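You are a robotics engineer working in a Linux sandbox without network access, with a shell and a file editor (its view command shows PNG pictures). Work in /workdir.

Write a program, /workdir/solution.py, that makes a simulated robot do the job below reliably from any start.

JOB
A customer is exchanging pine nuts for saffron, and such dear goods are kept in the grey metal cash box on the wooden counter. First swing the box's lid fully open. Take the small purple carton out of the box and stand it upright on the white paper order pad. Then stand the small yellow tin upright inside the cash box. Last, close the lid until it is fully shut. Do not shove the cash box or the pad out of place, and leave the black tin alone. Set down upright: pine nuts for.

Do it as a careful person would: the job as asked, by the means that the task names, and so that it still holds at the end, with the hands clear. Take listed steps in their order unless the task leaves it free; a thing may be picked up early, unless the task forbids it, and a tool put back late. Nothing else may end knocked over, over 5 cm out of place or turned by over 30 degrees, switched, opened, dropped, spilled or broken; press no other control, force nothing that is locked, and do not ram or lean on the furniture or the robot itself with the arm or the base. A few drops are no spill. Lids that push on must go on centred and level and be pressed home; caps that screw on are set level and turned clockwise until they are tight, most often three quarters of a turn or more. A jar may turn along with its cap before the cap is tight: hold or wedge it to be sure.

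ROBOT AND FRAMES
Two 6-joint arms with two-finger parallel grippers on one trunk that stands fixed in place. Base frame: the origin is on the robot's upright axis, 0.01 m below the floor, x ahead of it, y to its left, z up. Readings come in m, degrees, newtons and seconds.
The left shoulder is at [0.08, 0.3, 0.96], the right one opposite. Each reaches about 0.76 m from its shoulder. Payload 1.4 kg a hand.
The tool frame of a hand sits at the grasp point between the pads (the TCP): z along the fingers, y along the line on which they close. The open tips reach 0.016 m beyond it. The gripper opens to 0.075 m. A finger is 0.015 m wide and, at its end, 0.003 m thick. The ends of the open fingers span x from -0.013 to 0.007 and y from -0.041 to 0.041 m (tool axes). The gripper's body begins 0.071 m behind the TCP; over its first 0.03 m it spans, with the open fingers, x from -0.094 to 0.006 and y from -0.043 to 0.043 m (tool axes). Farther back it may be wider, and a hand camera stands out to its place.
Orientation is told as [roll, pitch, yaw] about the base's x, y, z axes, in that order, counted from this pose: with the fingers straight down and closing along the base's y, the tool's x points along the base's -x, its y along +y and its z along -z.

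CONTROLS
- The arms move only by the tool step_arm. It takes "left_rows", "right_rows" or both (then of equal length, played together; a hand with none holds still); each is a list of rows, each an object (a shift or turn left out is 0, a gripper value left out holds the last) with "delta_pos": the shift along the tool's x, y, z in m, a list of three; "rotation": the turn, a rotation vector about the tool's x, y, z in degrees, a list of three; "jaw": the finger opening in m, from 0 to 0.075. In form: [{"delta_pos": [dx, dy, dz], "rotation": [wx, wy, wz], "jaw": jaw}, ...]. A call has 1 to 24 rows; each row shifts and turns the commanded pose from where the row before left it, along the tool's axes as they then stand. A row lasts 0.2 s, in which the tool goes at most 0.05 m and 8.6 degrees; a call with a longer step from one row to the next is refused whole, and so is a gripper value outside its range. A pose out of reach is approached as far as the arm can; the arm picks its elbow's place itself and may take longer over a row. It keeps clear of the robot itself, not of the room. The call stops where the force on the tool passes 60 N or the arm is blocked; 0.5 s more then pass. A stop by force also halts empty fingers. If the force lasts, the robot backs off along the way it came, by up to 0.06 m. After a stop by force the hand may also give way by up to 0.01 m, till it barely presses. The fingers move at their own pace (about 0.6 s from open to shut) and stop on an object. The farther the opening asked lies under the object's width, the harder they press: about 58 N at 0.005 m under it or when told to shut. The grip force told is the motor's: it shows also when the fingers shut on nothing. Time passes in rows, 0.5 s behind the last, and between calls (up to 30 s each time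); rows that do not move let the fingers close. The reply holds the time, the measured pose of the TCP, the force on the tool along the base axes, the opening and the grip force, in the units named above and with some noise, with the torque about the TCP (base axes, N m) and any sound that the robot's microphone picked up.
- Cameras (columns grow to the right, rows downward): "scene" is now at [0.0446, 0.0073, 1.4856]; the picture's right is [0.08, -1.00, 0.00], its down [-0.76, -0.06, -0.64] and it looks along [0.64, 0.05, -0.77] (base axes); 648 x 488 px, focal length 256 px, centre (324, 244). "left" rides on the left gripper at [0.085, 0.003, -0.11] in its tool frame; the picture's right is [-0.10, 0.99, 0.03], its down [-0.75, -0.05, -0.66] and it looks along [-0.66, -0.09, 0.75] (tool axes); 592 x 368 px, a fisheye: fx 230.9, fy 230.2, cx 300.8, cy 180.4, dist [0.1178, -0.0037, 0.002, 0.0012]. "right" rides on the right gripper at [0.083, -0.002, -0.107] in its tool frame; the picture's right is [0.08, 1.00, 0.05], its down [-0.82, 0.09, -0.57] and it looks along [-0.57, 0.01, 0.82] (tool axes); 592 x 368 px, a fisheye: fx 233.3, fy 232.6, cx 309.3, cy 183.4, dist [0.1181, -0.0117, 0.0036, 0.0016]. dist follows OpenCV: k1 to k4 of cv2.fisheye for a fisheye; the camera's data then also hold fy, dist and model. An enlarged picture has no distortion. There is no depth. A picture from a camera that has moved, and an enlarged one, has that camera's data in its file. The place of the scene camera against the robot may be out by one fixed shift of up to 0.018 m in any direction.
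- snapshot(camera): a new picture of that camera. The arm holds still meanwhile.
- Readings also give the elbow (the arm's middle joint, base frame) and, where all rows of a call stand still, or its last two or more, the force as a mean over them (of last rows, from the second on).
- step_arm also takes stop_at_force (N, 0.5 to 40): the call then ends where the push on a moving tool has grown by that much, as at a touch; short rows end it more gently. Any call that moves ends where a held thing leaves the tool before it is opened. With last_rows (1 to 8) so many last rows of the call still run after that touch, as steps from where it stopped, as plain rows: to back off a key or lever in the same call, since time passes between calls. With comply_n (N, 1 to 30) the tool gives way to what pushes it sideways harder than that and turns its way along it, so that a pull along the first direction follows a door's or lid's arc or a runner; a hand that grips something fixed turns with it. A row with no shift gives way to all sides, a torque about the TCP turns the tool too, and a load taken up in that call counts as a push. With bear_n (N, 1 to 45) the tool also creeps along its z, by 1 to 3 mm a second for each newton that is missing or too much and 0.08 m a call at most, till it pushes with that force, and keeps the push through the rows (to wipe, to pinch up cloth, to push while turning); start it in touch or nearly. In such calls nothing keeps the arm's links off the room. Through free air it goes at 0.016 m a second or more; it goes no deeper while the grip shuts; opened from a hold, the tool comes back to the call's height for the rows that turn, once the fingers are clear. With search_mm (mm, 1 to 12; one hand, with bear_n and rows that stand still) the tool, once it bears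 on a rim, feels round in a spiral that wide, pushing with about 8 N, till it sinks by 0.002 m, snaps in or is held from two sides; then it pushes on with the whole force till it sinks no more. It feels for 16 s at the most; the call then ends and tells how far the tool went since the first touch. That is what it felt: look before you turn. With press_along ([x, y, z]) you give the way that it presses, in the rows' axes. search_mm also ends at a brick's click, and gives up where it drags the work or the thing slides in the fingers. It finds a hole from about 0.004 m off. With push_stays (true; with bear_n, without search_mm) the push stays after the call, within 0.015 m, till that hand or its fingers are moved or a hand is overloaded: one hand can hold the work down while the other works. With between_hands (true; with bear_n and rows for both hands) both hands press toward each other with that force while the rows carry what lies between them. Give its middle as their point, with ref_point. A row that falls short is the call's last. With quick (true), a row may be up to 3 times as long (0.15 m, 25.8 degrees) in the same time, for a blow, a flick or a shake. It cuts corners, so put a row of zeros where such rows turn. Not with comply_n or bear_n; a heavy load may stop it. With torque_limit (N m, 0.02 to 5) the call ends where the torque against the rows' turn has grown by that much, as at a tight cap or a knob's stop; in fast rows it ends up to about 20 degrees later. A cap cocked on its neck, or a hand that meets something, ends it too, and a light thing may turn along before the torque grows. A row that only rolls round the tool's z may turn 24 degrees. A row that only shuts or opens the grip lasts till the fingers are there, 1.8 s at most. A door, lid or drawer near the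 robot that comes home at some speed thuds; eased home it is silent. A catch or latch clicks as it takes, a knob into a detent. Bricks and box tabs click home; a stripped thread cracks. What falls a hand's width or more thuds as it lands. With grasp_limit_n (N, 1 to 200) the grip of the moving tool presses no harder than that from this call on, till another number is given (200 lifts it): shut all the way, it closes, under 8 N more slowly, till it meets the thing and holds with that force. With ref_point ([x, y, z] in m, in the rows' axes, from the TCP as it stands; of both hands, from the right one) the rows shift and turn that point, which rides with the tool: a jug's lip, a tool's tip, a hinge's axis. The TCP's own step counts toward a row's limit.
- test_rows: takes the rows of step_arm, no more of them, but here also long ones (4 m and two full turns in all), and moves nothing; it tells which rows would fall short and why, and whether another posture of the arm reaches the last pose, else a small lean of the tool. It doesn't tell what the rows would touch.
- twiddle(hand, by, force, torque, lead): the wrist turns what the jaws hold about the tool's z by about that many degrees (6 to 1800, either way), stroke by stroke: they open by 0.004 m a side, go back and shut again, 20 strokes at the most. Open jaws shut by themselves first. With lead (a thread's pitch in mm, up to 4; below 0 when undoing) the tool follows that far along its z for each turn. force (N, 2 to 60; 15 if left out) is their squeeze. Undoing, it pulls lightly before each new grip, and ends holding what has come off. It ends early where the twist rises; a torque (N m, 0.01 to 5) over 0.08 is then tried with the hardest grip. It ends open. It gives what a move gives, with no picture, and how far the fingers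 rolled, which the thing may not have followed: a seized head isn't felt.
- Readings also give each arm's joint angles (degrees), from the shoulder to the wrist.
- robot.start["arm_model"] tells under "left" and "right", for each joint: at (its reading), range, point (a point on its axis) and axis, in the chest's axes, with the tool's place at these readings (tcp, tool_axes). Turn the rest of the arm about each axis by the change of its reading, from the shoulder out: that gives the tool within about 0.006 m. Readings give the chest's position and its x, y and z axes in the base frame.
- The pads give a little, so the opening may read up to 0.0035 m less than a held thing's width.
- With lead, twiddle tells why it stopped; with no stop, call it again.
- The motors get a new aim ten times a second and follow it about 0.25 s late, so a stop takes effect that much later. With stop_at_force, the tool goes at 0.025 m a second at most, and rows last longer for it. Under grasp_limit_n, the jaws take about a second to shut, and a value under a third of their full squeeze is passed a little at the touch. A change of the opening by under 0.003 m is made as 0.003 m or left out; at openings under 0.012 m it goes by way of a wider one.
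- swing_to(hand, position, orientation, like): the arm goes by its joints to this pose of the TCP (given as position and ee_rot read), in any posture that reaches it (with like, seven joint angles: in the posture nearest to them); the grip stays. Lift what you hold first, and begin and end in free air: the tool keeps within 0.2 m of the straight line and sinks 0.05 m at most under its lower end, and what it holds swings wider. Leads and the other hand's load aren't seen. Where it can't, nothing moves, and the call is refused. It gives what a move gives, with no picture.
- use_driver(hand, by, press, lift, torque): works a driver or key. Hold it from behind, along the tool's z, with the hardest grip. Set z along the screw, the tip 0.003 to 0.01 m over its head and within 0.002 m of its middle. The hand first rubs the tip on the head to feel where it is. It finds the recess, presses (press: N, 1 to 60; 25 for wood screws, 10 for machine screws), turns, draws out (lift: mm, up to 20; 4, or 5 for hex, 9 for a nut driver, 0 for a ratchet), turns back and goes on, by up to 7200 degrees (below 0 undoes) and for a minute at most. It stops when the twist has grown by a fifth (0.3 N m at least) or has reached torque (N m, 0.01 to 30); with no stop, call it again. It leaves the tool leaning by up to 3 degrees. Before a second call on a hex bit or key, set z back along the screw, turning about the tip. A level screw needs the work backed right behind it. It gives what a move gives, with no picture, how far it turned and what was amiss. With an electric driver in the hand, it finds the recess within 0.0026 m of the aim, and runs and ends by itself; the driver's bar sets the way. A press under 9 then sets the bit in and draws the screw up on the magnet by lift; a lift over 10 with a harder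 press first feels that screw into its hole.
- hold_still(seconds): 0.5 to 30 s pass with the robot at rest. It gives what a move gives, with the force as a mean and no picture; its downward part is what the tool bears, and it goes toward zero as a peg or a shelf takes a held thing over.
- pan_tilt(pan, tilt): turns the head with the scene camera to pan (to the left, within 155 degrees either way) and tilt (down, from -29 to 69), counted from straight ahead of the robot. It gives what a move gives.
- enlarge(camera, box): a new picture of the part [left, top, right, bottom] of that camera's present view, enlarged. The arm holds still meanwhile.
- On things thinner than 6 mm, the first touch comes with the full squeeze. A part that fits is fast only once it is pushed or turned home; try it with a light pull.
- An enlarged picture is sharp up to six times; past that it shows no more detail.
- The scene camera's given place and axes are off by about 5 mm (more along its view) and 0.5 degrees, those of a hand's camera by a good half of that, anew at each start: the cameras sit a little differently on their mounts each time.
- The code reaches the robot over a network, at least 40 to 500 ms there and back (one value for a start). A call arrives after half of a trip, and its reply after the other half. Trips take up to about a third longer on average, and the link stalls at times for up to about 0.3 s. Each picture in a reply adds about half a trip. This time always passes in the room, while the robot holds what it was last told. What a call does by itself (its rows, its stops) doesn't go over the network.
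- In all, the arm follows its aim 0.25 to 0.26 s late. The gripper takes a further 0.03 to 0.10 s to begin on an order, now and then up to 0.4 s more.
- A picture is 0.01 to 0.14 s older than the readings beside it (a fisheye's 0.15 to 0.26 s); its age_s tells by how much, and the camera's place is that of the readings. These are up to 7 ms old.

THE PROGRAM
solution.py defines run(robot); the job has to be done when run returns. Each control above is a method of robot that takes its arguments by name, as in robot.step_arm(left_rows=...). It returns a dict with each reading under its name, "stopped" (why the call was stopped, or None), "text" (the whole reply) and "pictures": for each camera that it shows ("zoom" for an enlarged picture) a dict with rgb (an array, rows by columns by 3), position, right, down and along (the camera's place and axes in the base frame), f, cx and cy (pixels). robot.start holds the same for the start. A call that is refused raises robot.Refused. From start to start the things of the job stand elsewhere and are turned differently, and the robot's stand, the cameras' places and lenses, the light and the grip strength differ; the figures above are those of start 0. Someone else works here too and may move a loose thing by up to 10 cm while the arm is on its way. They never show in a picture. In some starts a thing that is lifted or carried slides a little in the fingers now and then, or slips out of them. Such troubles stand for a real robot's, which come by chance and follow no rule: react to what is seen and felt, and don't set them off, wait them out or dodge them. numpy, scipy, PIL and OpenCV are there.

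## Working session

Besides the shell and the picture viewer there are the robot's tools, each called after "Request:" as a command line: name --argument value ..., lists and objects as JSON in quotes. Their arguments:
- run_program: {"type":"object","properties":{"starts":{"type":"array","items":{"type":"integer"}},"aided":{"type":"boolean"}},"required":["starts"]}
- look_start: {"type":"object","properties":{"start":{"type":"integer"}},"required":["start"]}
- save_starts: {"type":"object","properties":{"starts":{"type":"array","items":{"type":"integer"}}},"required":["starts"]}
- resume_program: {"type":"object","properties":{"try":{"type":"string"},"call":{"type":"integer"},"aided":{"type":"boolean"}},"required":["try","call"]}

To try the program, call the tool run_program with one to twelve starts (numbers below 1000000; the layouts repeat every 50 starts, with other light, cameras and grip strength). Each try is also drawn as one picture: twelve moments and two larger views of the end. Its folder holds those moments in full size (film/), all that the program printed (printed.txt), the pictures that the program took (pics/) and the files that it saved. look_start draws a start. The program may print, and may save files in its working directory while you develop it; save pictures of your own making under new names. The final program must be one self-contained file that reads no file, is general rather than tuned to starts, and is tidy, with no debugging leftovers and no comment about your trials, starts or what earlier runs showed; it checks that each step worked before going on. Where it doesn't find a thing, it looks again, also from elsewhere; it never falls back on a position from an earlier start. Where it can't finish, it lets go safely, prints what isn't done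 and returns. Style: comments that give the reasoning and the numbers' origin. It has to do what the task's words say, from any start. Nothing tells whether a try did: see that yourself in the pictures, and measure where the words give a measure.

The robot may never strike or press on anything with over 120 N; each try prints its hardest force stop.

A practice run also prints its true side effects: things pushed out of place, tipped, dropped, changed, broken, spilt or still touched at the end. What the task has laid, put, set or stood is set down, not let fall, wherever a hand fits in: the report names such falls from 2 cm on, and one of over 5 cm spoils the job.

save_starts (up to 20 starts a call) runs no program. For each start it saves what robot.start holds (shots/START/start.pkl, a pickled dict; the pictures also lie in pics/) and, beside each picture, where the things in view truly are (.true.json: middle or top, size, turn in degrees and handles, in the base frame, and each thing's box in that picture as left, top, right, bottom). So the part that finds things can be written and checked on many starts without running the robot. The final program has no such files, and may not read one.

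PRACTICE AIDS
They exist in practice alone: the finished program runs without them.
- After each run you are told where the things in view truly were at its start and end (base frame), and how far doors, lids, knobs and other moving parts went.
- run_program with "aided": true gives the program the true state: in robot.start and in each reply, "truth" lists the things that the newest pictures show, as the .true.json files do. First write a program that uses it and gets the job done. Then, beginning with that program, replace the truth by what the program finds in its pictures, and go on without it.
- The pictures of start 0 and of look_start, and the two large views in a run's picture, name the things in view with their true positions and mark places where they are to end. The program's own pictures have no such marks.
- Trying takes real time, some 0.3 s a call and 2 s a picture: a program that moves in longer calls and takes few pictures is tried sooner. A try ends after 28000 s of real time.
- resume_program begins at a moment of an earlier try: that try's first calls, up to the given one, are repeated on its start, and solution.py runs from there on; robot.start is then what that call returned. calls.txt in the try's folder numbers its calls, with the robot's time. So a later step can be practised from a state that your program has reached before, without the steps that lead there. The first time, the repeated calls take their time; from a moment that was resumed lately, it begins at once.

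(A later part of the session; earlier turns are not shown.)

```bash
cd /workdir && cat src/e_lid.py src/g_job.py src/d_head.py
```

```text
# ---------------------------------------------------------------- the lid

class Lid:
    """One hand's work on the lid, with one finger above the other and the camera toward the other arm.

    The lid's catch holds more than the box weighs, and the shut box offers
    nothing to hold it down by. So the lower finger flicks the lip upward: the
    box's inertia opens the catch, and the lid comes to lie on the finger.
    """

    RIM = 0.170             # from the hinge to the lid's front wall
    DEPTH = 0.029           # from the lid's rim to the inside of its top
    # From gentle to brisk: the stroke (m), the wrist's turn and the angle to which this throws the lid.
    FLICKS = ((0.10, 10, 25), (0.125, 10, 30), (0.149, 12, 38), (0.149, 25, 42))

    def __init__(self, arms, head, box):
        self.arms, self.head = arms, head
        # The box as the head sees it, and as the working arm's own readings place it.
        self.seen = self.box = box
        self.ahead = level(box.heading)
        self.arm, self.skew = arms[0], 0

    def directions(self, angle):
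        """Along the lid away from the hinge, and the way in which it opens."""
        swing = turn(level(self.box.heading + 90), angle)
        return swing @ -self.ahead, swing @ UP

    def rim(self, angle, inward=0.0):
        return self.box.at(Box.HINGE) + (self.RIM * self.box.scale - inward) * self.directions(angle)[0]

    def hand(self, point, tilt=80, opening=OPEN, deep=0.0):
        """The pose that has the lower fingertip so deep beyond the point."""
        outward = self.arm.outward
        axes = hand_axes(self.box.heading + self.skew, tilt, -90 * outward)
        return point - axes @ [0, outward * opening / 2, TIP - deep], axes

    def stretched(self, point, tilt, *fingers):
        """The same with the wrist lowered as far as the reach demands."""
        while tilt < 103 and self.arm.joints(*self.hand(point, tilt, *fingers))[2] < Arm.LOWEST[2] + 6:
            tilt += 1
        position, axes = self.hand(point, tilt, *fingers)
        return self.arm.reachable(position, axes, 3), axes

    def before(self, height, gap=0.0):
        """In front of the shut box; heights count from the lid's rim."""
        return self.hand(self.rim(0) - gap * self.ahead + height * UP)

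    def bearing(self, angle, pose, inward=0.0):
        """The aim that bears the lid's weight, 2.3 N at the rim and none at 75 degrees, where it balances."""
        outward, opening = self.directions(angle)
        return self.arm.pushing(*pose, 2.3 * np.cos(np.radians(angle + 15)) * opening - inward * outward)

    def lifting(self, angle, forward=0.0):
        """The lip lies on the fingertip. From 35 degrees on, a growing push slides the finger in under the rim."""
        point = self.rim(angle) + 0.008 * UP + forward * self.ahead
        return self.bearing(angle, self.stretched(point, np.interp(angle, (40, 70), (80, 65))),
                            np.interp(angle, (35, 70), (0.7, 4)))

    def gripping(self, angle, opening=0.006, deep=0.017):
        """The lid's front wall lies between the fingers, flat on the pads from 77 degrees on."""
        tilt = np.interp(angle, (0, 30, 62, 77, Box.STOP), (53, 82, 103, 103, 76))
        return self.stretched(self.rim(angle, 0.003), tilt, opening, deep)

    def has_room(self, tin):
        """Choose the arm and the way it comes to the lock; False if the tin stands in that way."""
        def room():
            return min(hand_gap(tin.points(), *self.before(-0.035, gap), OPEN) for gap in (0, 0.025, 0.05)) > 0.02

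        def ease(choice):
            self.arm, self.skew = choice
            slack = self.arm.slack([self.before(-0.04, 0.06), self.before(0.07, 0.06), self.lifting(40),
                                    self.gripping(62, OPEN), self.gripping(3, OPEN, -0.04)])
            bend = abs(self.arm.joints(*self.before(0))[4])
            lowered = self.gripping(Box.STOP)[1][2, 2]
            return 4 * min(slack, 8) - 0.5 * max(bend, 25) - abs(self.skew) - 30 * lowered + 12 * room()

        self.arm, self.skew = max(product(self.arms, (-15, -8, 0, 8, 15)), key=ease)
        say("lid plan", self.arm.side, self.skew, room())
        return room()

    def sight_lock(self, reach):
        """How far to the side and upward of its place the hand's camera sees the lock, or None."""
        view, lock = self.arm.look(), self.box.lock()
        score, seen = lock.best_shift(view, Lock.colour(view), np.array([level(lock.heading + 90), UP]), reach)
        note("lock", view, seen, score)
        say("lock shift", (seen.foot - lock.foot) * 1000, score)
        return seen.foot - lock.foot if score > Lock.least_score else None

    def aim_at_lock(self, reach):
        shift = self.sight_lock(reach)
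        if shift is not None:
            self.box = self.box.moved(shift)

    def touch_wall(self, gap):
        """Creep up to the box. It slides at less force than the arm feels, but the head sees it move by 0.6 mm."""
        arm, wall = self.arm, self.before(-0.022)[0]
        arm.move(*self.before(-0.022, gap))
        edge = self.head.rear_edge(self.seen)
        for _ in range(round((gap + 0.05) / 0.004)):
            arm.shift(0.004 * self.ahead)
            nudge = np.correlate(self.head.rear_edge(self.seen), edge, "full").argmax() - len(edge) + 1
            if nudge >= 3:
                say("touched", nudge * 0.2, (arm.position - wall) * 1000)
                self.box = self.box.moved((arm.position - wall) @ self.ahead * self.ahead)
                return
        raise Failure("the finger does not meet the cash box")

    def get_under_lip(self):
        """Put the fingertip against the wall, as low as the hand's body clears the counter."""
        arm = self.arm
        arm.travel(*self.before(0.07, 0.05), jaw=OPEN)
        arm.move(*self.before(-0.005, 0.05))
        self.aim_at_lock(0.05)
        for gap in (0.04, 0.015, 0.015):
            self.touch_wall(gap)
            touch, lead = arm.position, (arm.aim - arm.position) @ self.ahead
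            arm.move(*self.before(-0.03, 0.025), step=0.01)
            # With the distance known the sighting gives the true height: was it the wall, not the lip?
            self.aim_at_lock(0.024)
            say("touch height", (touch - self.before(0)[0])[2])
            if -0.036 < (touch - self.before(0)[0])[2] < -0.006:
                break
        start = self.before(-0.035)[0]
        arm.move(start - 0.02 * self.ahead, step=0.01)
        arm.settle(start, 0.002, UP[None])
        arm.shift((0.019 + lead) * self.ahead, step=0.005)

    def flick(self, stroke, pitch, angle):
        """False if the catch held, so that the whole box rose and had to be set down again."""
        arm = self.arm
        top = arm.aim + stroke * UP + 0.005 * self.ahead, turn(level(self.box.heading + 90), pitch) @ arm.aim_axes
        # The lip draws back as it rises, and the lagging hand has to be sent well after it.
        arm.follow([top, self.lifting(angle, 0.012)], step=0.15, quick=True)
        say("FLICK", stroke, pitch, (arm.position - arm.aim) * 1000)
        for forward in (0.008, -0.002):
            arm.move(*self.lifting(angle, forward))
            shift = self.sight_lock(0.03)
            if shift is not None and shift[2] < 0.025:
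                return True
        arm.follow([self.lifting(lower) for lower in np.linspace(angle, 0, 8)], step=0.008)
        arm.move(*self.before(-0.015, 0.003), step=0.008)
        return False

    def swing_up(self, start):
        """Pinch the lid and lead it to its stop; falling there, it could throw the box over."""
        arm, deep = self.arm, self.DEPTH * self.box.scale
        arm.follow([self.lifting(angle, 0.004) for angle in np.linspace(start + 4, 66, 8)], step=0.01)
        say("under", (arm.position - arm.aim) * 1000)
        position, axes = self.gripping(62, OPEN, deep)
        arm.move(position - 0.015 * UP, axes, step=0.01)
        say("inside", (arm.position - arm.aim) * 1000)
        for angle, opening in ((64, 0.055), (66, 0.035), (68, 0.02)):
            arm.move(*self.gripping(angle, opening, deep), jaw=opening, step=0.008)
        arm.set_jaws(0, grasp_limit_n=15)
        say("lid pinched", arm.width, (arm.position - arm.aim) * 1000)
        if arm.width > 0.001:
            for angles in ((71, 74), (78, 82), range(86, Box.STOP, 3)):
                arm.follow([self.gripping(angle, deep=deep) for angle in angles], step=0.005, jaw=0)
                say("arc", angles[-1], arm.width, (arm.position - arm.aim) * 1000)
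            self.box = self.box.moved((arm.position - arm.aim) * UP)
        arm.set_jaws(0.055)
        say("let go")

    def withdraw(self):
        arm = self.arm
        backs = [(arm.aim - back * arm.aim_axes[:, 2], arm.aim_axes) for back in (0.015, 0.03, 0.045, 0.06)]
        arm.follow([(arm.aim, arm.aim_axes), *(pose for pose in backs if arm.slack([pose]) > 0)], step=0.015)
        arm.park()

    def open(self, strength):
        """One try; True if the head then sees the lid standing open."""
        lock = self.head.lock_of(self.seen)
        stroke, pitch, angle = self.FLICKS[strength]
        self.get_under_lip()
        self.arm.heard = ""
        if self.flick(stroke, pitch, angle) and "click" not in self.arm.heard:
            self.swing_up(angle)
        self.withdraw()
        pushed = self.head.lock_of(self.seen) - lock
        say("pushed", pushed * 1000)
        self.seen = self.seen.moved(pushed)
        return self.head.sees_lid_up(self.seen)

    def pinch(self):
        """Take the open lid by its front wall."""
        arm = self.arm
        position, axes = self.gripping(Box.STOP)
        arm.travel(arm.reachable(position - 0.07 * axes[:, 2], axes), axes, jaw=0.055)
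        for _ in range(3):
            arm.move(*self.gripping(Box.STOP), step=0.01, jaw=0.055)
            arm.set_jaws(0, grasp_limit_n=15)
            say("pinched", arm.width, (arm.position - arm.aim) * 1000)
            if arm.width > 0.001:
                return True
            arm.set_jaws(0.055)
            self.box = self.box.moved(0.01 * self.ahead)
        return False

    def let_down(self):
        """Pull the lid past its balance, then let it ride down on the lower finger and draw that out."""
        arm = self.arm
        for angles in ((103, 101), (98, 95), (91, 87), range(82, 59, -5)):
            arm.follow([self.gripping(angle) for angle in angles], step=0.004, jaw=0)
            say("pull", angles[-1], arm.width, (arm.position - arm.aim) * 1000)
            if arm.width < 0.001:
                arm.set_jaws(0.055)
                return self.withdraw()
        for opening in (0.035, 0.055, OPEN):
            arm.move(*self.gripping(58, opening), jaw=opening, step=0.008)
        arm.follow([self.bearing(angle, self.gripping(angle, OPEN)) for angle in range(54, 3, -5)], step=0.01)
        say("low")
        arm.move(*self.bearing(2, self.gripping(2, OPEN, -0.04)), step=0.004)
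        say("out", arm.heard)
        arm.park()

    def press(self):
        """Push on the lid's front until the aim lies 4 cm under it, which takes 5 to 10 N."""
        arm = self.arm
        spot = self.box.at((-0.06, 0, Box.size[2]))
        axes = hand_axes(arm.bearing_of(spot), 50)
        arm.travel(arm.reachable(spot + 0.06 * UP, axes), axes, jaw=0.03)
        arm.follow([(arm.reachable(spot + height * UP, axes), axes) for height in (0.02, -0.04)], step=0.01)
        say("pressed")
        arm.move(arm.reachable(spot + 0.07 * UP, axes))
        arm.park()

    def close(self):
        arm = self.arm
        for _ in range(4):
            arm.heard = ""
            if self.pinch():
                self.let_down()
            else:
                self.withdraw()
            if not self.head.sees_lid_up(self.seen):
                if "click" not in arm.heard:
                    self.press()
                return
        raise Failure("the lid does not come down")


# ---------------------------------------------------------------- the job

class Job:
    def __init__(self, robot):
        self.head, self.left, self.right = Head(robot), Arm(robot, "left"), Arm(robot, "right")
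        self.arms = self.left, self.right
        self.lid = self.pad = None
        self.lid_is_up = False

    def find(self, kind):
        """Look for a thing with the head, then with the head turned, then with each hand."""
        for direction in ((), (12, 56), (-28, 44)):
            self.head.look(*direction)
            if thing := self.head.find(kind):
                return thing
        for arm in self.arms:
            arm.travel(arm.base + [0.3, -0.05 * arm.outward, 0.2], hand_axes(-35 * arm.outward, 35))
            thing = search(arm.look(), kind)
            arm.park()
            if thing:
                return thing
        raise Failure(f"the {kind.name} is nowhere to be seen")

    def bring(self, kind, goals, arrived):
        """Carry a thing, in several legs if need be, until the head camera sees that it has arrived."""
        box = self.lid.seen
        for _ in range(10):
            thing = self.find(kind)
            if arrived(thing):
                return
            other = self.head.find(Tin if kind is Carton else Carton)
            solids = [box.opened() if self.lid_is_up else box.points(), *([other.points()] if other else [])]
            room = Room(self.head.view, box, solids, [self.pad.points(), thing.points()])
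            stops = [*room.free_spots, *(box.at(grid((-0.01, -0.03), (-0.04, -0.065), [0.004])) if kind is Carton else [])]
            cost, take, put = room.plan(self.arms, thing, goals(room, thing), stops)
            say("plan", room.info, cost, take and (take.arm.side, float(take.width)), take and take.stance * [100, 100, 100, 1, 1], put and put.stance * [100, 100, 100, 1, 1])
            if cost > 150:
                raise Failure(f"no hand can bring the {kind.name} to its place")
            Errand(room, thing, take, put).do()
        raise Failure(f"the {kind.name} does not get to its place")

    def open_lid(self):
        self.right.park()
        self.left.park()
        self.pad = self.find(Pad)
        strength = 1

        def aside(room, tin):
            box = self.lid.seen
            spots = [spot for spot in room.free_spots if (spot - box.foot) @ level(box.heading - 90) > 0.14]
            return sorted(spots, key=lambda spot: np.linalg.norm(spot - tin.foot))[:5]

        for _ in range(7):
            self.lid = Lid(self.arms, self.head, self.find(Box))
            self.bring(Tin, aside, self.lid.has_room)
            self.lid_is_up = self.lid.open(strength)
            if self.lid_is_up:
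                return
            # A click means that the lid came up but jumped off the finger.
            strength = np.clip(strength + (-1 if "click" in self.lid.arm.heard else 1), 0, len(Lid.FLICKS) - 1)
        raise Failure("the lid does not come up")

    def take_carton_out(self):
        pad = self.pad
        nearer = -level(self.right.bearing_of(pad.foot))
        self.bring(Carton, lambda *_: [pad.foot + pad.height * UP + by * nearer for by in (0, 0.012, 0.024)],
                   lambda carton: pad.covers(carton.foot, 0.015))

    def put_tin_in(self):
        box = self.lid.seen
        self.bring(Tin, lambda *_: box.at(grid((-0.005, -0.025), (0, -0.03, -0.06), [0.004])),
                   lambda tin: box.covers(tin.foot, 0.015))

    def close_lid(self):
        self.lid.close()


def run(robot):
    job = Job(robot)
    steps = [("open the lid", job.open_lid), ("stand the carton on the pad", job.take_carton_out),
             ("stand the tin in the box", job.put_tin_in), ("shut the lid", job.close_lid)]
    for number, (_, step) in enumerate(steps):
        step()


# ---------------------------------------------------------------- the head camera

class Head:
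    """The scene camera. It has no depth, so it places things as if the counter were COUNTER high."""

    def __init__(self, robot):
        self.robot = robot
        self.view = None

    def look(self, pan=-8, tilt=50):
        self.robot.pan_tilt(pan=pan, tilt=tilt)
        self.view = View(self.robot.snapshot(camera="scene")["pictures"]["scene"])

    def close_up(self, point, width):
        """An enlarged picture that is so many metres wide at the point."""
        view = self.view
        rows, columns = view.light.shape
        half = np.array([1, rows / columns]) * view.picture["f"] * width / 2 / np.linalg.norm(point - view.eye)
        middle = np.clip(view.pixels(point), half, [columns, rows] - half)
        box = [int(edge) for edge in (*(middle - half), *(middle + half))]
        return View(self.robot.enlarge(camera="scene", box=box)["pictures"]["zoom"], view)

    def find(self, kind):
        """The thing in the present view, or None."""
        thing = search(self.view, kind)
        if thing is None:
            return None
        near = self.close_up(thing.middle, max(kind.size) + 0.25)
        thing, share = thing.fitted(near, kind.colour(near), (0.02, 0.02, 1e-5, 10, 0.04))
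        note(kind.name, near, thing, share)
        return thing if share > 0.25 else None

    def rear_edge(self, box):
        """The change of colour across the shut box's rear edge, in steps of 0.2 mm, where no arm hides it."""
        strip = box.at(grid(np.arange(0.05, 0.13, 0.0002), np.linspace(-0.11, -0.04, 40), [Box.size[2]]))
        view = self.close_up(strip.mean(0), 0.3)
        return gaussian_filter1d(view.sample(Box.colour(view), strip).reshape(-1, 40).mean(1), 4, order=1)

    def sees_lid_up(self, box):
        """The lid rests only shut or at its stop, and there it hides the wood behind the box."""
        self.look()
        strip = box.at(grid(np.linspace(0.11, 0.14, 6), np.linspace(-0.1, -0.03, 12), [Box.size[2]]))
        say("wood behind", self.view.sample(self.view.wood, strip).mean())
        return self.view.sample(self.view.wood, strip).mean() < 0.4

    def lock_of(self, box):
        """Where the lock is; it shows whether the lid is up or down."""
        view = self.close_up(box.lock().middle, 0.3)
        return box.lock().best_shift(view, Lock.colour(view), np.eye(3)[:2], 0.04)[1].foot
```

```bash
cd /workdir && cat src/b_see.py
```

```text
# ---------------------------------------------------------------- pictures

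def densest(samples, start, width):
    """The densest spot of a cloud of samples near start (mean shift)."""
    spot = np.array(start, float)
    for factor in (3, 2, 2, 1, 1, 1, 1):
        weight = np.exp(-0.5 * (((samples - spot) / (factor * width)) ** 2).sum(1)) + 1e-30
        spot = weight @ samples / weight.sum()
    return spot


class View:
    """A picture with its camera and with colours that the light does not change.

    red = ln(R/G) and yellow = ln(G/B) are counted from the picture's commonest
    tint, which is the grey of wall, box and robot. On that scale the wood lies
    near (0.24, 0.30), the tin's label near (0.16, 0.6) and the carton near
    (0.43, -0.4).
    """

    def __init__(self, picture, whole=None):
        self.picture = picture
        self.eye = np.array(picture["position"], float)
        self.axes = np.column_stack([picture[name] for name in ("right", "down", "along")])
        # The offset of 6 grey levels keeps the grain of dark parts from looking coloured.
        log = np.log(cv2.GaussianBlur(picture["rgb"].astype(np.float32), (0, 0), 0.7) + 6)
        tint = log[..., :2] - log[..., 1:]
        self.grey = whole.grey if whole else densest(tint[::3, ::3][log[::3, ::3, 1] > 3], (0, 0), 0.04)
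        self.red, self.yellow = np.moveaxis(tint - self.grey, 2, 0)
        self.wood = ramp(np.minimum(self.red / 0.24, self.yellow / 0.30), 0.15, 0.75)
        self.light = log.mean(2)
        wooden = self.light[self.wood > 0.9]
        self.light -= np.percentile(wooden if wooden.size else self.light, 60)

    def pixels(self, points):
        camera = self.picture
        x, y, z = np.moveaxis((points - self.eye) @ self.axes, -1, 0)
        if camera.get("model") == "fisheye":
            radius = np.hypot(x, y) + 1e-12
            angle = np.arctan2(radius, z)
            scale = angle * np.polyval([*camera["dist"][::-1], 1], angle ** 2) / radius
        else:
            scale = 1 / np.maximum(z, 1e-3)
        return camera["cx"] + camera["f"] * x * scale, camera["cy"] + camera.get("fy", camera["f"]) * y * scale

    def sample(self, image, points, outside=0.0):
        columns, rows = self.pixels(points)
        return map_coordinates(image, [rows, columns], order=1, cval=outside)


class Screen:
    """The plane through a point that faces an eye; outlines are compared on it, in metres."""

    def __init__(self, eye, point):
        self.eye, self.point = eye, point
        self.distance = np.linalg.norm(point - eye)
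        self.normal = unit(point - eye)
        across = unit(np.cross(self.normal, UP))
        self.axes = np.array([across, np.cross(across, self.normal)])

    def flat(self, points):
        rays = points - self.eye
        return rays @ self.axes.T * (self.distance / (rays @ self.normal))[..., None]

    def solid(self, flat):
        return self.point + flat @ self.axes

    def hull(self, points):
        flat = self.flat(points)
        return flat[cv2.convexHull(flat.astype(np.float32), returnPoints=False)[:, 0]]


def along_outline(polygon, count):
    """Evenly spaced points on a counter-clockwise polygon, and the outward normals there."""
    sides = np.roll(polygon, -1, 0) - polygon
    lengths = np.linalg.norm(sides, axis=1) + 1e-12
    ends = np.cumsum(lengths)
    at = (np.arange(count) + 0.5) / count * ends[-1]
    side = np.searchsorted(ends, at)
    forward = sides[side] / lengths[side, None]
    points = polygon[side] + forward * (at - ends[side] + lengths[side])[:, None]
    return points, forward[:, ::-1] * [1, -1]


def beyond_outline(polygon, points):
    """Signed distance of points from a counter-clockwise polygon (outside is positive)."""
    sides = np.roll(polygon, -1, 0) - polygon
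    offsets = points[:, None] - polygon
    share = np.clip((offsets * sides).sum(2) / ((sides ** 2).sum(1) + 1e-18), 0, 1)
    gaps = np.linalg.norm(offsets - share[..., None] * sides, axis=2)
    outward = np.sign(offsets[..., 0] * sides[:, 1] - offsets[..., 1] * sides[:, 0])
    return (gaps * outward)[np.arange(len(points)), gaps.argmin(1)]


def rounded_rectangle(half_x, half_y, radius, height):
    angles = np.radians([corner + step for corner in (0, 90, 180, 270) for step in (1, 30, 60, 89)])
    cos, sin = np.cos(angles), np.sin(angles)
    return np.column_stack([np.sign(cos) * (half_x - radius) + radius * cos,
                            np.sign(sin) * (half_y - radius) + radius * sin,
                            np.full(len(angles), height)])


# ---------------------------------------------------------------- things

class Thing:
    """An upright thing: the middle of its foot, its heading and its size against the usual one.

    A kind of thing gives its shape and its colour. The usual sizes only start
    the fit; place, heading and size all come from the pictures.
    """

    headings = (0,)
    least_score = 0.4

    def __init__(self, foot, heading=0.0, scale=1.0):
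        self.foot, self.heading, self.scale = np.array(foot, float), heading, scale

    def moved(self, shift):
        return type(self)(self.foot + shift, self.heading, self.scale)

    def at(self, local):
        """A point of the usual-size shape in the base frame."""
        return self.foot + self.scale * np.asarray(local) @ turn(UP, self.heading).T

    def covers(self, points, margin=0.0):
        """Whether the points lie over the thing's footprint, by at least the margin."""
        local = (points - self.foot) @ turn(UP, self.heading)
        return bool((abs(local[..., :2]) < np.multiply(self.size[:2], self.scale / 2) - margin).all())

    @property
    def height(self):
        return self.size[2] * self.scale

    @property
    def middle(self):
        return self.foot + UP * self.height / 2

    def points(self):
        return self.at(grid(np.linspace(-0.5, 0.5, 3), np.linspace(-0.5, 0.5, 5), (0, 0.5, 1)) * self.size)

    def outline(self, screen):
        return screen.hull(self.points())

    def best_shift(self, view, image, directions, reach):
        """Slide the outline along two directions to where it is fullest of the thing's colour."""
        screen = Screen(view.eye, self.middle)
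        rim, normals = along_outline(self.outline(screen), 36)
        step = min(self.size[:2]) / 12
        centre = rim.mean(0)
        inside, outside = np.vstack([rim - step * normals, (rim[::2] + centre) / 2]), rim + 1.5 * step * normals
        # The upper part counts more, since the box's wall may hide the lower one.
        weights = 1 + (inside[:, 1] - centre[1]) / np.ptp(rim[:, 1])
        steps = np.arange(-(reach // step), reach // step + 1) * step
        shifts = np.stack(np.meshgrid(steps, steps), -1).reshape(-1, 2) @ directions
        scores = (view.sample(image, screen.solid(inside) + shifts[:, None]) @ weights / weights.sum()
                  - view.sample(image, screen.solid(outside) + shifts[:, None]).mean(1))
        return scores.max(), self.moved(shifts[scores.argmax()])

    def edges(self, view, image, reach):
        """Points in space on the rays where the thing's colour ends, near its outline."""
        screen = Screen(view.eye, self.middle)
        rim, normals = along_outline(self.outline(screen), 120)
        offsets = np.linspace(-1.5, 1.5, 61) * reach
        lines = rim[:, None] + offsets[:, None] * normals[:, None]
        profiles = view.sample(image, screen.solid(lines), outside=np.nan)
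        seen = ~np.isnan(profiles).any(1)
        profiles = gaussian_filter1d(np.nan_to_num(profiles), 0.7, axis=0, mode="wrap")
        fall = -gaussian_filter1d(profiles, 2.5, axis=1, order=1, mode="nearest")
        best = (fall * np.exp(-0.5 * (offsets / (1.5 * reach)) ** 2)).argmax(1)
        before = np.arange(len(offsets)) < best[:, None]
        drop = (profiles * before).max(1) - np.where(before, 1, profiles).min(1)
        return screen.solid(lines[np.arange(len(rim)), best][seen & (drop > 0.45)])

    def fitted(self, view, image, freedom):
        """Fit the outline to the colour's edges.

        freedom is how far x, y, z, heading and scale may plausibly be off.
        Returns the fitted thing and the share of its outline that was seen.
        """
        start, freedom = np.array([*self.foot, self.heading, self.scale]), np.array(freedom)
        screen = Screen(view.eye, self.middle)
        noise = max(0.0006, 0.5 * screen.distance / view.picture["f"])

        def varied(change):
            values = start + change * freedom
            return type(self)(values[:3], *values[3:])

        def misfit(change):
            gaps = beyond_outline(varied(change).outline(screen), edges) / noise
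            # Stray edges count little (Cauchy), and neighbouring points err together (0.3).
            return np.r_[0.3 * np.sign(gaps) * np.sqrt(np.log1p((gaps / slack) ** 2)) * slack, change]

        change = np.zeros(5)
        for part in (1, 0.7, 0.4, 0.3):
            reach = max(part * min(self.size[:2]) / 6, 2.5 * noise)
            slack = max(1, reach / noise / 4)
            edges = screen.flat(varied(change).edges(view, image, reach))
            if len(edges) < 15:
                return self, 0.0
            change = least_squares(misfit, change, diff_step=1e-3, max_nfev=15).x
        gaps = beyond_outline(varied(change).outline(screen), edges)
        return varied(change), (abs(gaps) < 3 * noise).sum() / 120


class Box(Thing):
    """The shut cash box. Its own x runs from the lock to the hinge, its y to the left."""

    name = "cash box"
    size = (0.168, 0.250, 0.087)
    headings = range(-45, 46, 5)
    HINGE = np.array([0.0855, 0, 0.055])
    STOP = 105

    def lock(self):
        return Lock(self.at((-0.088, 0, 0.020)), self.heading, self.scale)

    def opened(self):
        """Points on the walls and on the lid at its stop."""
        walls = along_outline(rounded_rectangle(0.082, 0.123, 0.002, 0)[:, :2], 100)[0]
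        lid = grid(np.linspace(-0.09, 0.08, 15), np.linspace(-0.127, 0.127, 21), (self.HINGE[2], self.size[2]))
        return self.at([*((x, y, z) for x, y in walls for z in (0, 0.03, self.HINGE[2])),
                        *(self.HINGE + (lid - self.HINGE) @ turn([0, 1, 0], self.STOP).T)])

    def points(self):
        x, y, z = self.size
        return self.at(np.vstack([rounded_rectangle(x / 2, y / 2, 0.008, 0.012),
                                  rounded_rectangle(x / 2, y / 2, 0.008, z - 0.010),
                                  rounded_rectangle(x / 2 - 0.010, y / 2 - 0.010, 0.008, z)]))

    @staticmethod
    def colour(view):
        return (1 - view.wood) * ramp(view.light, -0.55, -0.25)


class Pad(Thing):
    name = "order pad"
    size = (0.090, 0.127, 0.008)
    headings = range(-90, 90, 10)

    @staticmethod
    def colour(view):
        """White paper, or the red strip that binds it."""
        return np.maximum(ramp(view.light, 0.15, 0.65) * (1 - view.wood), ramp(view.red - view.yellow, 0.2, 0.5))


class Carton(Thing):
    name = "purple carton"
    size = (0.035, 0.066, 0.060)
    headings = range(-90, 90, 15)
    least_score = 0.25
    squeeze = 10

    def holds(self):
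        """The headings from which a hand can take it, each with the width between the jaws."""
        return [(self.heading + 90 * quarter, self.size[1 - quarter % 2] * self.scale) for quarter in range(4)]

    @staticmethod
    def colour(view):
        return ramp(np.minimum(view.red, -view.yellow), 0.05, 0.25) * ramp(view.red, 0.95, 0.75)


class Tin(Thing):
    name = "yellow tin"
    size = (0.046, 0.046, 0.0595)
    squeeze = 25

    def holds(self):
        return [(heading, self.size[0] * self.scale) for heading in range(-105, 106, 15)]

    @staticmethod
    def colour(view):
        return ramp(view.yellow - 1.25 * np.maximum(view.red, 0.1), 0.1, 0.35)

    def outline(self, screen):
        """The near side of the label; the metal top and rims have no colour of their own."""
        radius, towards = self.size[0] * self.scale / 2, screen.eye - self.foot
        spread = np.arccos(min(radius / np.hypot(*towards[:2]), 0.9))
        angles = np.arctan2(towards[1], towards[0]) + np.linspace(-spread, spread, 15)
        arc = self.foot + radius * np.column_stack([np.cos(angles), np.sin(angles), 0 * angles])
        return screen.flat(np.vstack([arc + 0.07 * self.height * UP, arc[::-1] + 0.93 * self.height * UP]))


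class Lock(Thing):
    """The brass disc in the middle of the box's front wall, just under the lid's lip."""

    size = (0.020, 0.020, 0.020)

    @staticmethod
    def colour(view):
        return ramp(view.red + view.yellow, 0.12, 0.4)

    def points(self):
        radius = self.size[2] / 2
        return self.at(rounded_rectangle(radius, radius, radius, 0)[:, ::-1] + [0, 0, radius])


def search(view, kind):
    """The best match for a kind of thing on the part of the counter that the arms reach, or None."""
    image = kind.colour(view)
    spots = grid(np.arange(0.33, 0.8, 0.12), np.arange(-0.5, 0.35, 0.12), [COUNTER])
    score, thing = max((kind(spot, heading).best_shift(view, image, np.eye(3)[:2], 0.06)
                        for spot in spots for heading in kind.headings), key=lambda match: match[0])
    return thing if score > kind.least_score else None
```

```bash
cd /workdir && cat src/f_carry.py dev/dbg.py dev/l.sh dev/build.sh dev/w.py dev/m2.py
```

```text
# ---------------------------------------------------------------- carrying things

BITE = 0.022                # the TCP goes this far below a thing's top: above its middle, so that it hangs plumb
LIFT = 0.085                # carried things clear the tins and the box's wall (0.06) though the arm sags


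TILTS = (10, 18, 25, 32, 39, 45, 50, 55)     # beyond 55 degrees the hand's camera would touch the counter

# A stance is the TCP's x, y and z with the hand's heading and tilt.
Grip = namedtuple("Grip", "cost arm stance width opening")


def pose_of(stance):
    return stance[:3], hand_axes(*stance[3:])


def shifted(stance, by):
    return stance + [*by, 0, 0]


def grip_stance(thing, heading, tilt):
    """The fingers reach 4 mm past the thing's axis, so that a short aim still grips it."""
    return np.array([*(thing.foot + (thing.height - BITE) * UP + 0.004 * level(heading)), heading, tilt])


def within_reach(arm, stance):
    return np.array([*arm.reachable(*pose_of(stance)), *stance[3:]])


class Room:
    """What stands on the counter, as a cloud of points, and how a hand can get in between."""

    def __init__(self, view, box, solids, harmless):
        """solids and harmless are lists of the points of known things."""
        heights = COUNTER + np.arange(0, 0.25, 0.03)
        nearest = min(points[:, 0].min() for points in solids + harmless)
        bare = cv2.blur(view.wood * ramp(view.light, -1.1, -0.7), (5, 5))
        # Unknown things stand where neither wood nor a known thing shows. They are as high
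        # as a tin at least, and may reach up for as long as no wood shows behind them.
        points = grid(np.arange(nearest - 0.05, 0.85, 0.012), np.arange(-0.55, box.foot[1], 0.012), heights)
        filled = view.sample(bare, points) < 0.45
        for known in solids + harmless:
            screen = Screen(view.eye, known.mean(0))
            filled[filled] = beyond_outline(screen.hull(known), screen.flat(points[filled])) > 0.008
        columns = np.logical_and.accumulate(filled.reshape(-1, len(heights)), axis=1)
        columns[:, :3] = columns[:, :1]
        self.points = np.vstack([points[columns.ravel()], *solids])
        disc = np.array([radius * level(angle) for radius in (0.015, 0.035, 0.055) for angle in range(0, 360, 20)])
        spots = grid(np.arange(nearest - 0.06, 0.62, 0.04), np.arange(-0.3, box.foot[1], 0.04), [COUNTER])
        self.free_spots = spots[(view.sample(bare, spots[:, None] + disc) > 0.5).all(1)]

    def strain(self, arm, stance, opening):
        """The cost of going down to a stance: joints near their limits, things near the hand, awkward angles."""
        bearing, own = arm.bearing_of(stance[:3]), shifted(stance, arm.offset)
        slack = arm.slack([pose_of(shifted(own, 0.025 * UP))])
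        if slack < 2:
            return np.inf
        high = within_reach(arm, shifted(own, LIFT * UP))
        slack = min(slack, arm.slack([pose_of(own), pose_of(high)]))
        if slack < 2:
            return np.inf
        spare = arm.slack([pose_of(shifted(own, 0.025 * UP + 0.02 * level(bearing)))])
        near = self.points[np.linalg.norm(self.points - stance[:3], axis=1) < 0.3] + arm.offset
        gap = min(hand_gap(near, *pose_of(each), opening) for each in (own, high))
        return (8 * ramp(slack, 8, 0) + 12 * ramp(spare, 5, -20) + 10 * ramp(gap, 0.025, 0)
                + 3000 * max(0.004 - gap, 0) + 0.2 * abs(stance[4] - 25) + 0.04 * abs(stance[3] - bearing))

    def grips(self, arms, things):
        """For each arm, tilt and gripped width: the cheapest grip on any of the things, the first being preferred."""
        best = {}
        for arm, thing, tilt in product(arms, things, TILTS):
            bearing = arm.bearing_of(thing.foot)
            for heading, width in thing.holds():
                stance = grip_stance(thing, bearing + wrap(heading - bearing), tilt)
                # Wide jaws forgive more error of aim, narrow ones fit in beside a wall.
                for opening in {min(width + play, OPEN) for play in (0.012, 0.026)}:
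                    cost = (self.strain(arm, stance, opening) + 400 * (width + 0.026 - opening)
                            + 100 * np.linalg.norm(thing.foot - things[0].foot))
                    if cost < (best[arm, tilt, width].cost if (arm, tilt, width) in best else np.inf):
                        best[arm, tilt, width] = Grip(cost, arm, stance, width, opening)
        return best

    def plan(self, arms, thing, goals, stops):
        """The grips with which to take the thing and to set it down.

        It goes to one of the goals, or else to a stop from which the other
        hand, or the same in a better posture, can take it on. The hand's tilt
        has to stay the same on the way, as the thing is to stay upright.
        """
        def standing(spots):
            return self.grips(arms, [type(thing)(spot, heading, thing.scale)
                                     for spot in spots for heading in thing.headings])

        def trip(starts, ends):
            return min(((starts[key].cost + ends[key].cost, starts[key], ends[key]) for key in starts if key in ends),
                       key=lambda option: option[0], default=(np.inf, None, None))

        here, there = self.grips(arms, [thing]), standing(goals)
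        best = trip(here, there)
        self.info = f"direct {best[0]:.0f}"
        for stop in stops if best[0] > 40 else ():
            between = standing([stop])
            first = trip(here, between)
            cost = first[0] + trip(between, there)[0] + 10
            if cost < best[0]:
                best = cost, *first[1:]
                self.second = trip(between, there)
        return best

    def go(self, arm, end, **options):
        """Move through the air to a stance, drawing the hand in on the way as far as keeps it clear."""
        heading, fingers = heading_of(np.cross(arm.aim_axes[:, 1], UP)), arm.aim_axes[:, 2]
        start = np.array([*arm.aim, heading, heading_of((-fingers[2], fingers @ level(heading)))])

        def path(pulls):
            corners = [start, *(shifted(stance, -pull * level(arm.bearing_of(stance[:3])))
                                for stance, pull in zip((start, end), pulls)), end]
            return [within_reach(arm, stance) for first, second in zip(corners, corners[1:])
                    for stance in np.linspace(first, second, 1 + int(np.ceil(
                        max(abs(second - first) / [0.02, 0.02, 0.02, 7, 7]))))[1:]]

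        def risk(stances):
            poses = [pose_of(stance) for stance in stances]
            gaps = np.array([hand_gap(self.points + arm.offset, *pose, OPEN) for pose in poses])
            return (np.maximum(1 - gaps / 0.04, 0) ** 2).sum() + 0.01 * len(poses) + max(-arm.slack(poses), 0) * 100

        stances = min(map(path, product((0, 0.05, 0.1, 0.16), repeat=2)), key=risk)
        say("go", len(stances), risk(stances))
        return arm.follow([pose_of(stance) for stance in stances], **options)


class Errand:
    """Takes one thing with one hand and stands it elsewhere."""

    def __init__(self, room, thing, take, put):
        self.room, self.thing, self.take, self.put, self.arm = room, thing, take, put, take.arm

    def do(self):
        arm = self.arm
        if self.pick_up():
            self.set_down()
        self.room.go(arm, arm.home, jaw=OPEN)

    def sight(self, expected, reach):
        """Where the hand's camera sees the thing, or None."""
        view = self.arm.look()
        image = expected.colour(view)
        score, seen = expected.best_shift(view, image, np.array([level(self.take.stance[3] + 90), UP]), reach)
        seen, share = seen.fitted(view, image, (0.02, 0.02, 0.02, 2, 0.01))
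        note("hand", view, seen, share)
        say("sight", (seen.foot - expected.foot) * 1000, seen.heading - expected.heading, score, share)
        return type(seen)(seen.foot, expected.heading, expected.scale) if score > 0.2 and share > 0.15 else None

    def over(self, thing, height):
        return shifted(grip_stance(thing, *self.take.stance[3:]), height * UP)

    def rise(self, stance):
        """Go straight up from where the hand is, as far as the reach lets it."""
        arm = self.arm
        low = np.array([*arm.aim[:2], arm.position[2], *stance[3:]])
        return arm.follow([pose_of(within_reach(arm, shifted(low, height * UP)))
                           for height in np.linspace(0.01, LIFT + 0.01, 6)], step=0.01)

    def pick_up(self):
        """False if it has to be planned anew."""
        arm, take = self.arm, self.take
        seen = self.thing.moved(arm.offset)
        self.room.go(arm, self.over(seen, LIFT), jaw=take.opening)
        seen = self.sight(seen, 0.045)
        if seen is None:
            return False
        # A large difference from the head's view means that the thing has been moved, unless it repeats.
        offset = seen.foot - self.thing.foot
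        surprise = min(np.linalg.norm((offset - known)[:2]) for known in (arm.offset, arm.doubted_offset))
        arm.doubted_offset = offset
        say("offset", offset * 1000)
        if surprise > 0.028:
            return False
        arm.offset = offset
        if arm.slack([pose_of(shifted(grip.stance, offset + 0.02 * UP)) for grip in (take, self.put)]) < 0:
            return False
        across = level(take.stance[3] + 90)
        # The jaws open only some mm wider than the carton is long; if a tip lands on it, try to either side.
        for aside in (0, 0.003, -0.003, 0.006, -0.006):
            arm.move(*pose_of(within_reach(arm, self.over(seen, 0.052))), step=0.01)
            seen = self.sight(seen, 0.02)
            if seen is None:
                return False
            target = self.over(seen, 0)[:3] + aside * across
            arm.settle(target, 0.001, across[None])
            if arm.lower(target, steer=0.6):
                break
        else:
            self.rise(take.stance)
            return False
        arm.offset = seen.foot - self.thing.foot
        say("down", (arm.position - target) * 1000)
        note("down", arm.look(), seen, 0)
        arm.set_jaws(0, grasp_limit_n=seen.squeeze)
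        say("gripped", arm.width, take.width)
        if abs(arm.width - take.width) > 0.009:
            arm.set_jaws(take.opening)
            self.rise(take.stance)
            return False
        return self.rise(take.stance) and self.holding()

    def holding(self):
        say("holding", self.arm.width)
        return self.arm.width > self.take.width - 0.012

    def set_down(self):
        arm = self.arm
        stance = shifted(self.put.stance, arm.offset)
        self.room.go(arm, shifted(stance, (LIFT + 0.01) * UP))
        if not self.holding():
            return
        arm.follow([pose_of(within_reach(arm, shifted(stance, height * UP))) for height in (0.07, 0.05)], step=0.01)
        if arm.lower(stance[:3] + 0.015 * UP, steer=0.6):
            arm.lower(stance[:3] - 0.03 * UP)
        say("standing", (arm.position - stance[:3]) * 1000)
        arm.shift(0.005 * UP)
        arm.set_jaws(self.put.opening)
        say("released")
        self.rise(stance)
        say("risen")




import pickle as _pk, traceback as _tb
np.set_printoptions(precision=3, suppress=True, linewidth=200)
_OUT, _T, _N, _LOG = [], {}, [0], []
def _state():
    l, b = _T.get('cash box lid'), _T.get('cash box')
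    if not l or not b: return ''
    _T.setdefault('_b0', b); d = (np.array(b['centre']) - _T['_b0']['centre']) * 1000
    s = f"lid {l['now']} box {d[0]:.0f},{d[1]:.0f} y{b['yaw'] - _T['_b0']['yaw']:.0f} t{b['tilt']}"
    for n in ('saffron carton', 'pine nut tin'):
        if n in _T:
            t = _T[n]; k = (t['centre'], t['tilt'], t['yaw'])
            if _T.get('_' + n) != k: s += f" {n.split()[-1]} {t['centre']} t{t['tilt']} y{t['yaw']:.0f}"
            _T['_' + n] = k
    return s
def say(*a):
    _LOG.append(f'#{_N[0]} ' + ' '.join(str(np.round(x, 3 if abs(x).max() < 2 else 1)) if isinstance(x, np.ndarray) else f'{x:.4g}' if isinstance(x, float) else str(x) for x in a) + ' || ' + _state())
def note(tag, view, thing, score):
    _OUT.append(dict(tag=tag, picture=view.picture, grey=view.grey, n=_N[0], truth=dict(_T), thing=thing and (type(thing).__name__, thing.foot, thing.heading, thing.scale)))
    if thing: say('see', tag, thing.foot, float(thing.heading), float(thing.scale), 'score', float(score))
class _Wrap:
    def __init__(s, robot): s.robot, s.start, s.Refused = robot, robot.start, robot.Refused; s.take(robot.start)
    def take(s, r): _T.update({t['name']: t for t in r.get('truth', []) if 'centre' in t})
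    def __getattr__(s, name):
        def f(**kw):
            r = getattr(s.robot, name)(**kw); _N[0] += 1; s.take(r)
            h = [l for l in r['text'].splitlines() if l.startswith('heard')]
            if r.get('stopped') or h: say('!!', r.get('stopped'), h)
            return r
        return f
_run = run
def run(robot):
    try: _run(_Wrap(robot))
    except Exception as e: print(repr(e)); _LOG.append(_tb.format_exc())
    finally:
        say('end'); _pk.dump(_OUT, open('out.pkl', 'wb')); open('log.txt', 'w').write('\n'.join(_LOG) + '\n')
# logs of a run, without the lines that match a pattern
cd /workdir; for r in runs/$1*; do echo "== $r"; grep -v '^ ' $r/log.txt | grep -v "${2:-see }" | sed 's/lid 105.0 box/B/; s/  */ /g; s/\[ /[/g; s/ \]/]/g' | cut -c1-${3:-190}; done
cd /workdir; cat src/[a-z]_*.py $1 dev/dbg.py > solution.py; python dev/chk.py
from see import *
import see
o=pickle.load(open(f'runs/{sys.argv[1]}/out.pkl','rb')); cols=int(sys.argv[2]); I=[int(a) for a in sys.argv[3:]] or range(len(o)); ims=[]
for i in I:
    e=o[i]; v=View(e['picture']); t=e['thing'] and getattr(see,e['thing'][0])(*e['thing'][1:])
    im=draw(v,[t]); ims.append(im[::-1,::-1].copy() if v.eye[2]<1.4 else im)
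w=min(592,1700//cols); mont(ims,'pics/m.png',cols,(w,int(w*0.68)),[f"{i} {o[i]['tag']}" for i in I])
from see import *
ims=[];lab=[]
for r in sys.argv[3:]:
    for e in pickle.load(open(f'/workdir/runs/{r}/out.pkl','rb')):
        if e['tag']==sys.argv[1]: ims.append(np.ascontiguousarray(e['picture']['rgb'][:,:,::-1])); lab.append(r)
cols=int(sys.argv[2]); w=min(592,1700//cols); mont(ims,'/workdir/pics/m.png',cols,(w,int(w*0.65)),lab)
```

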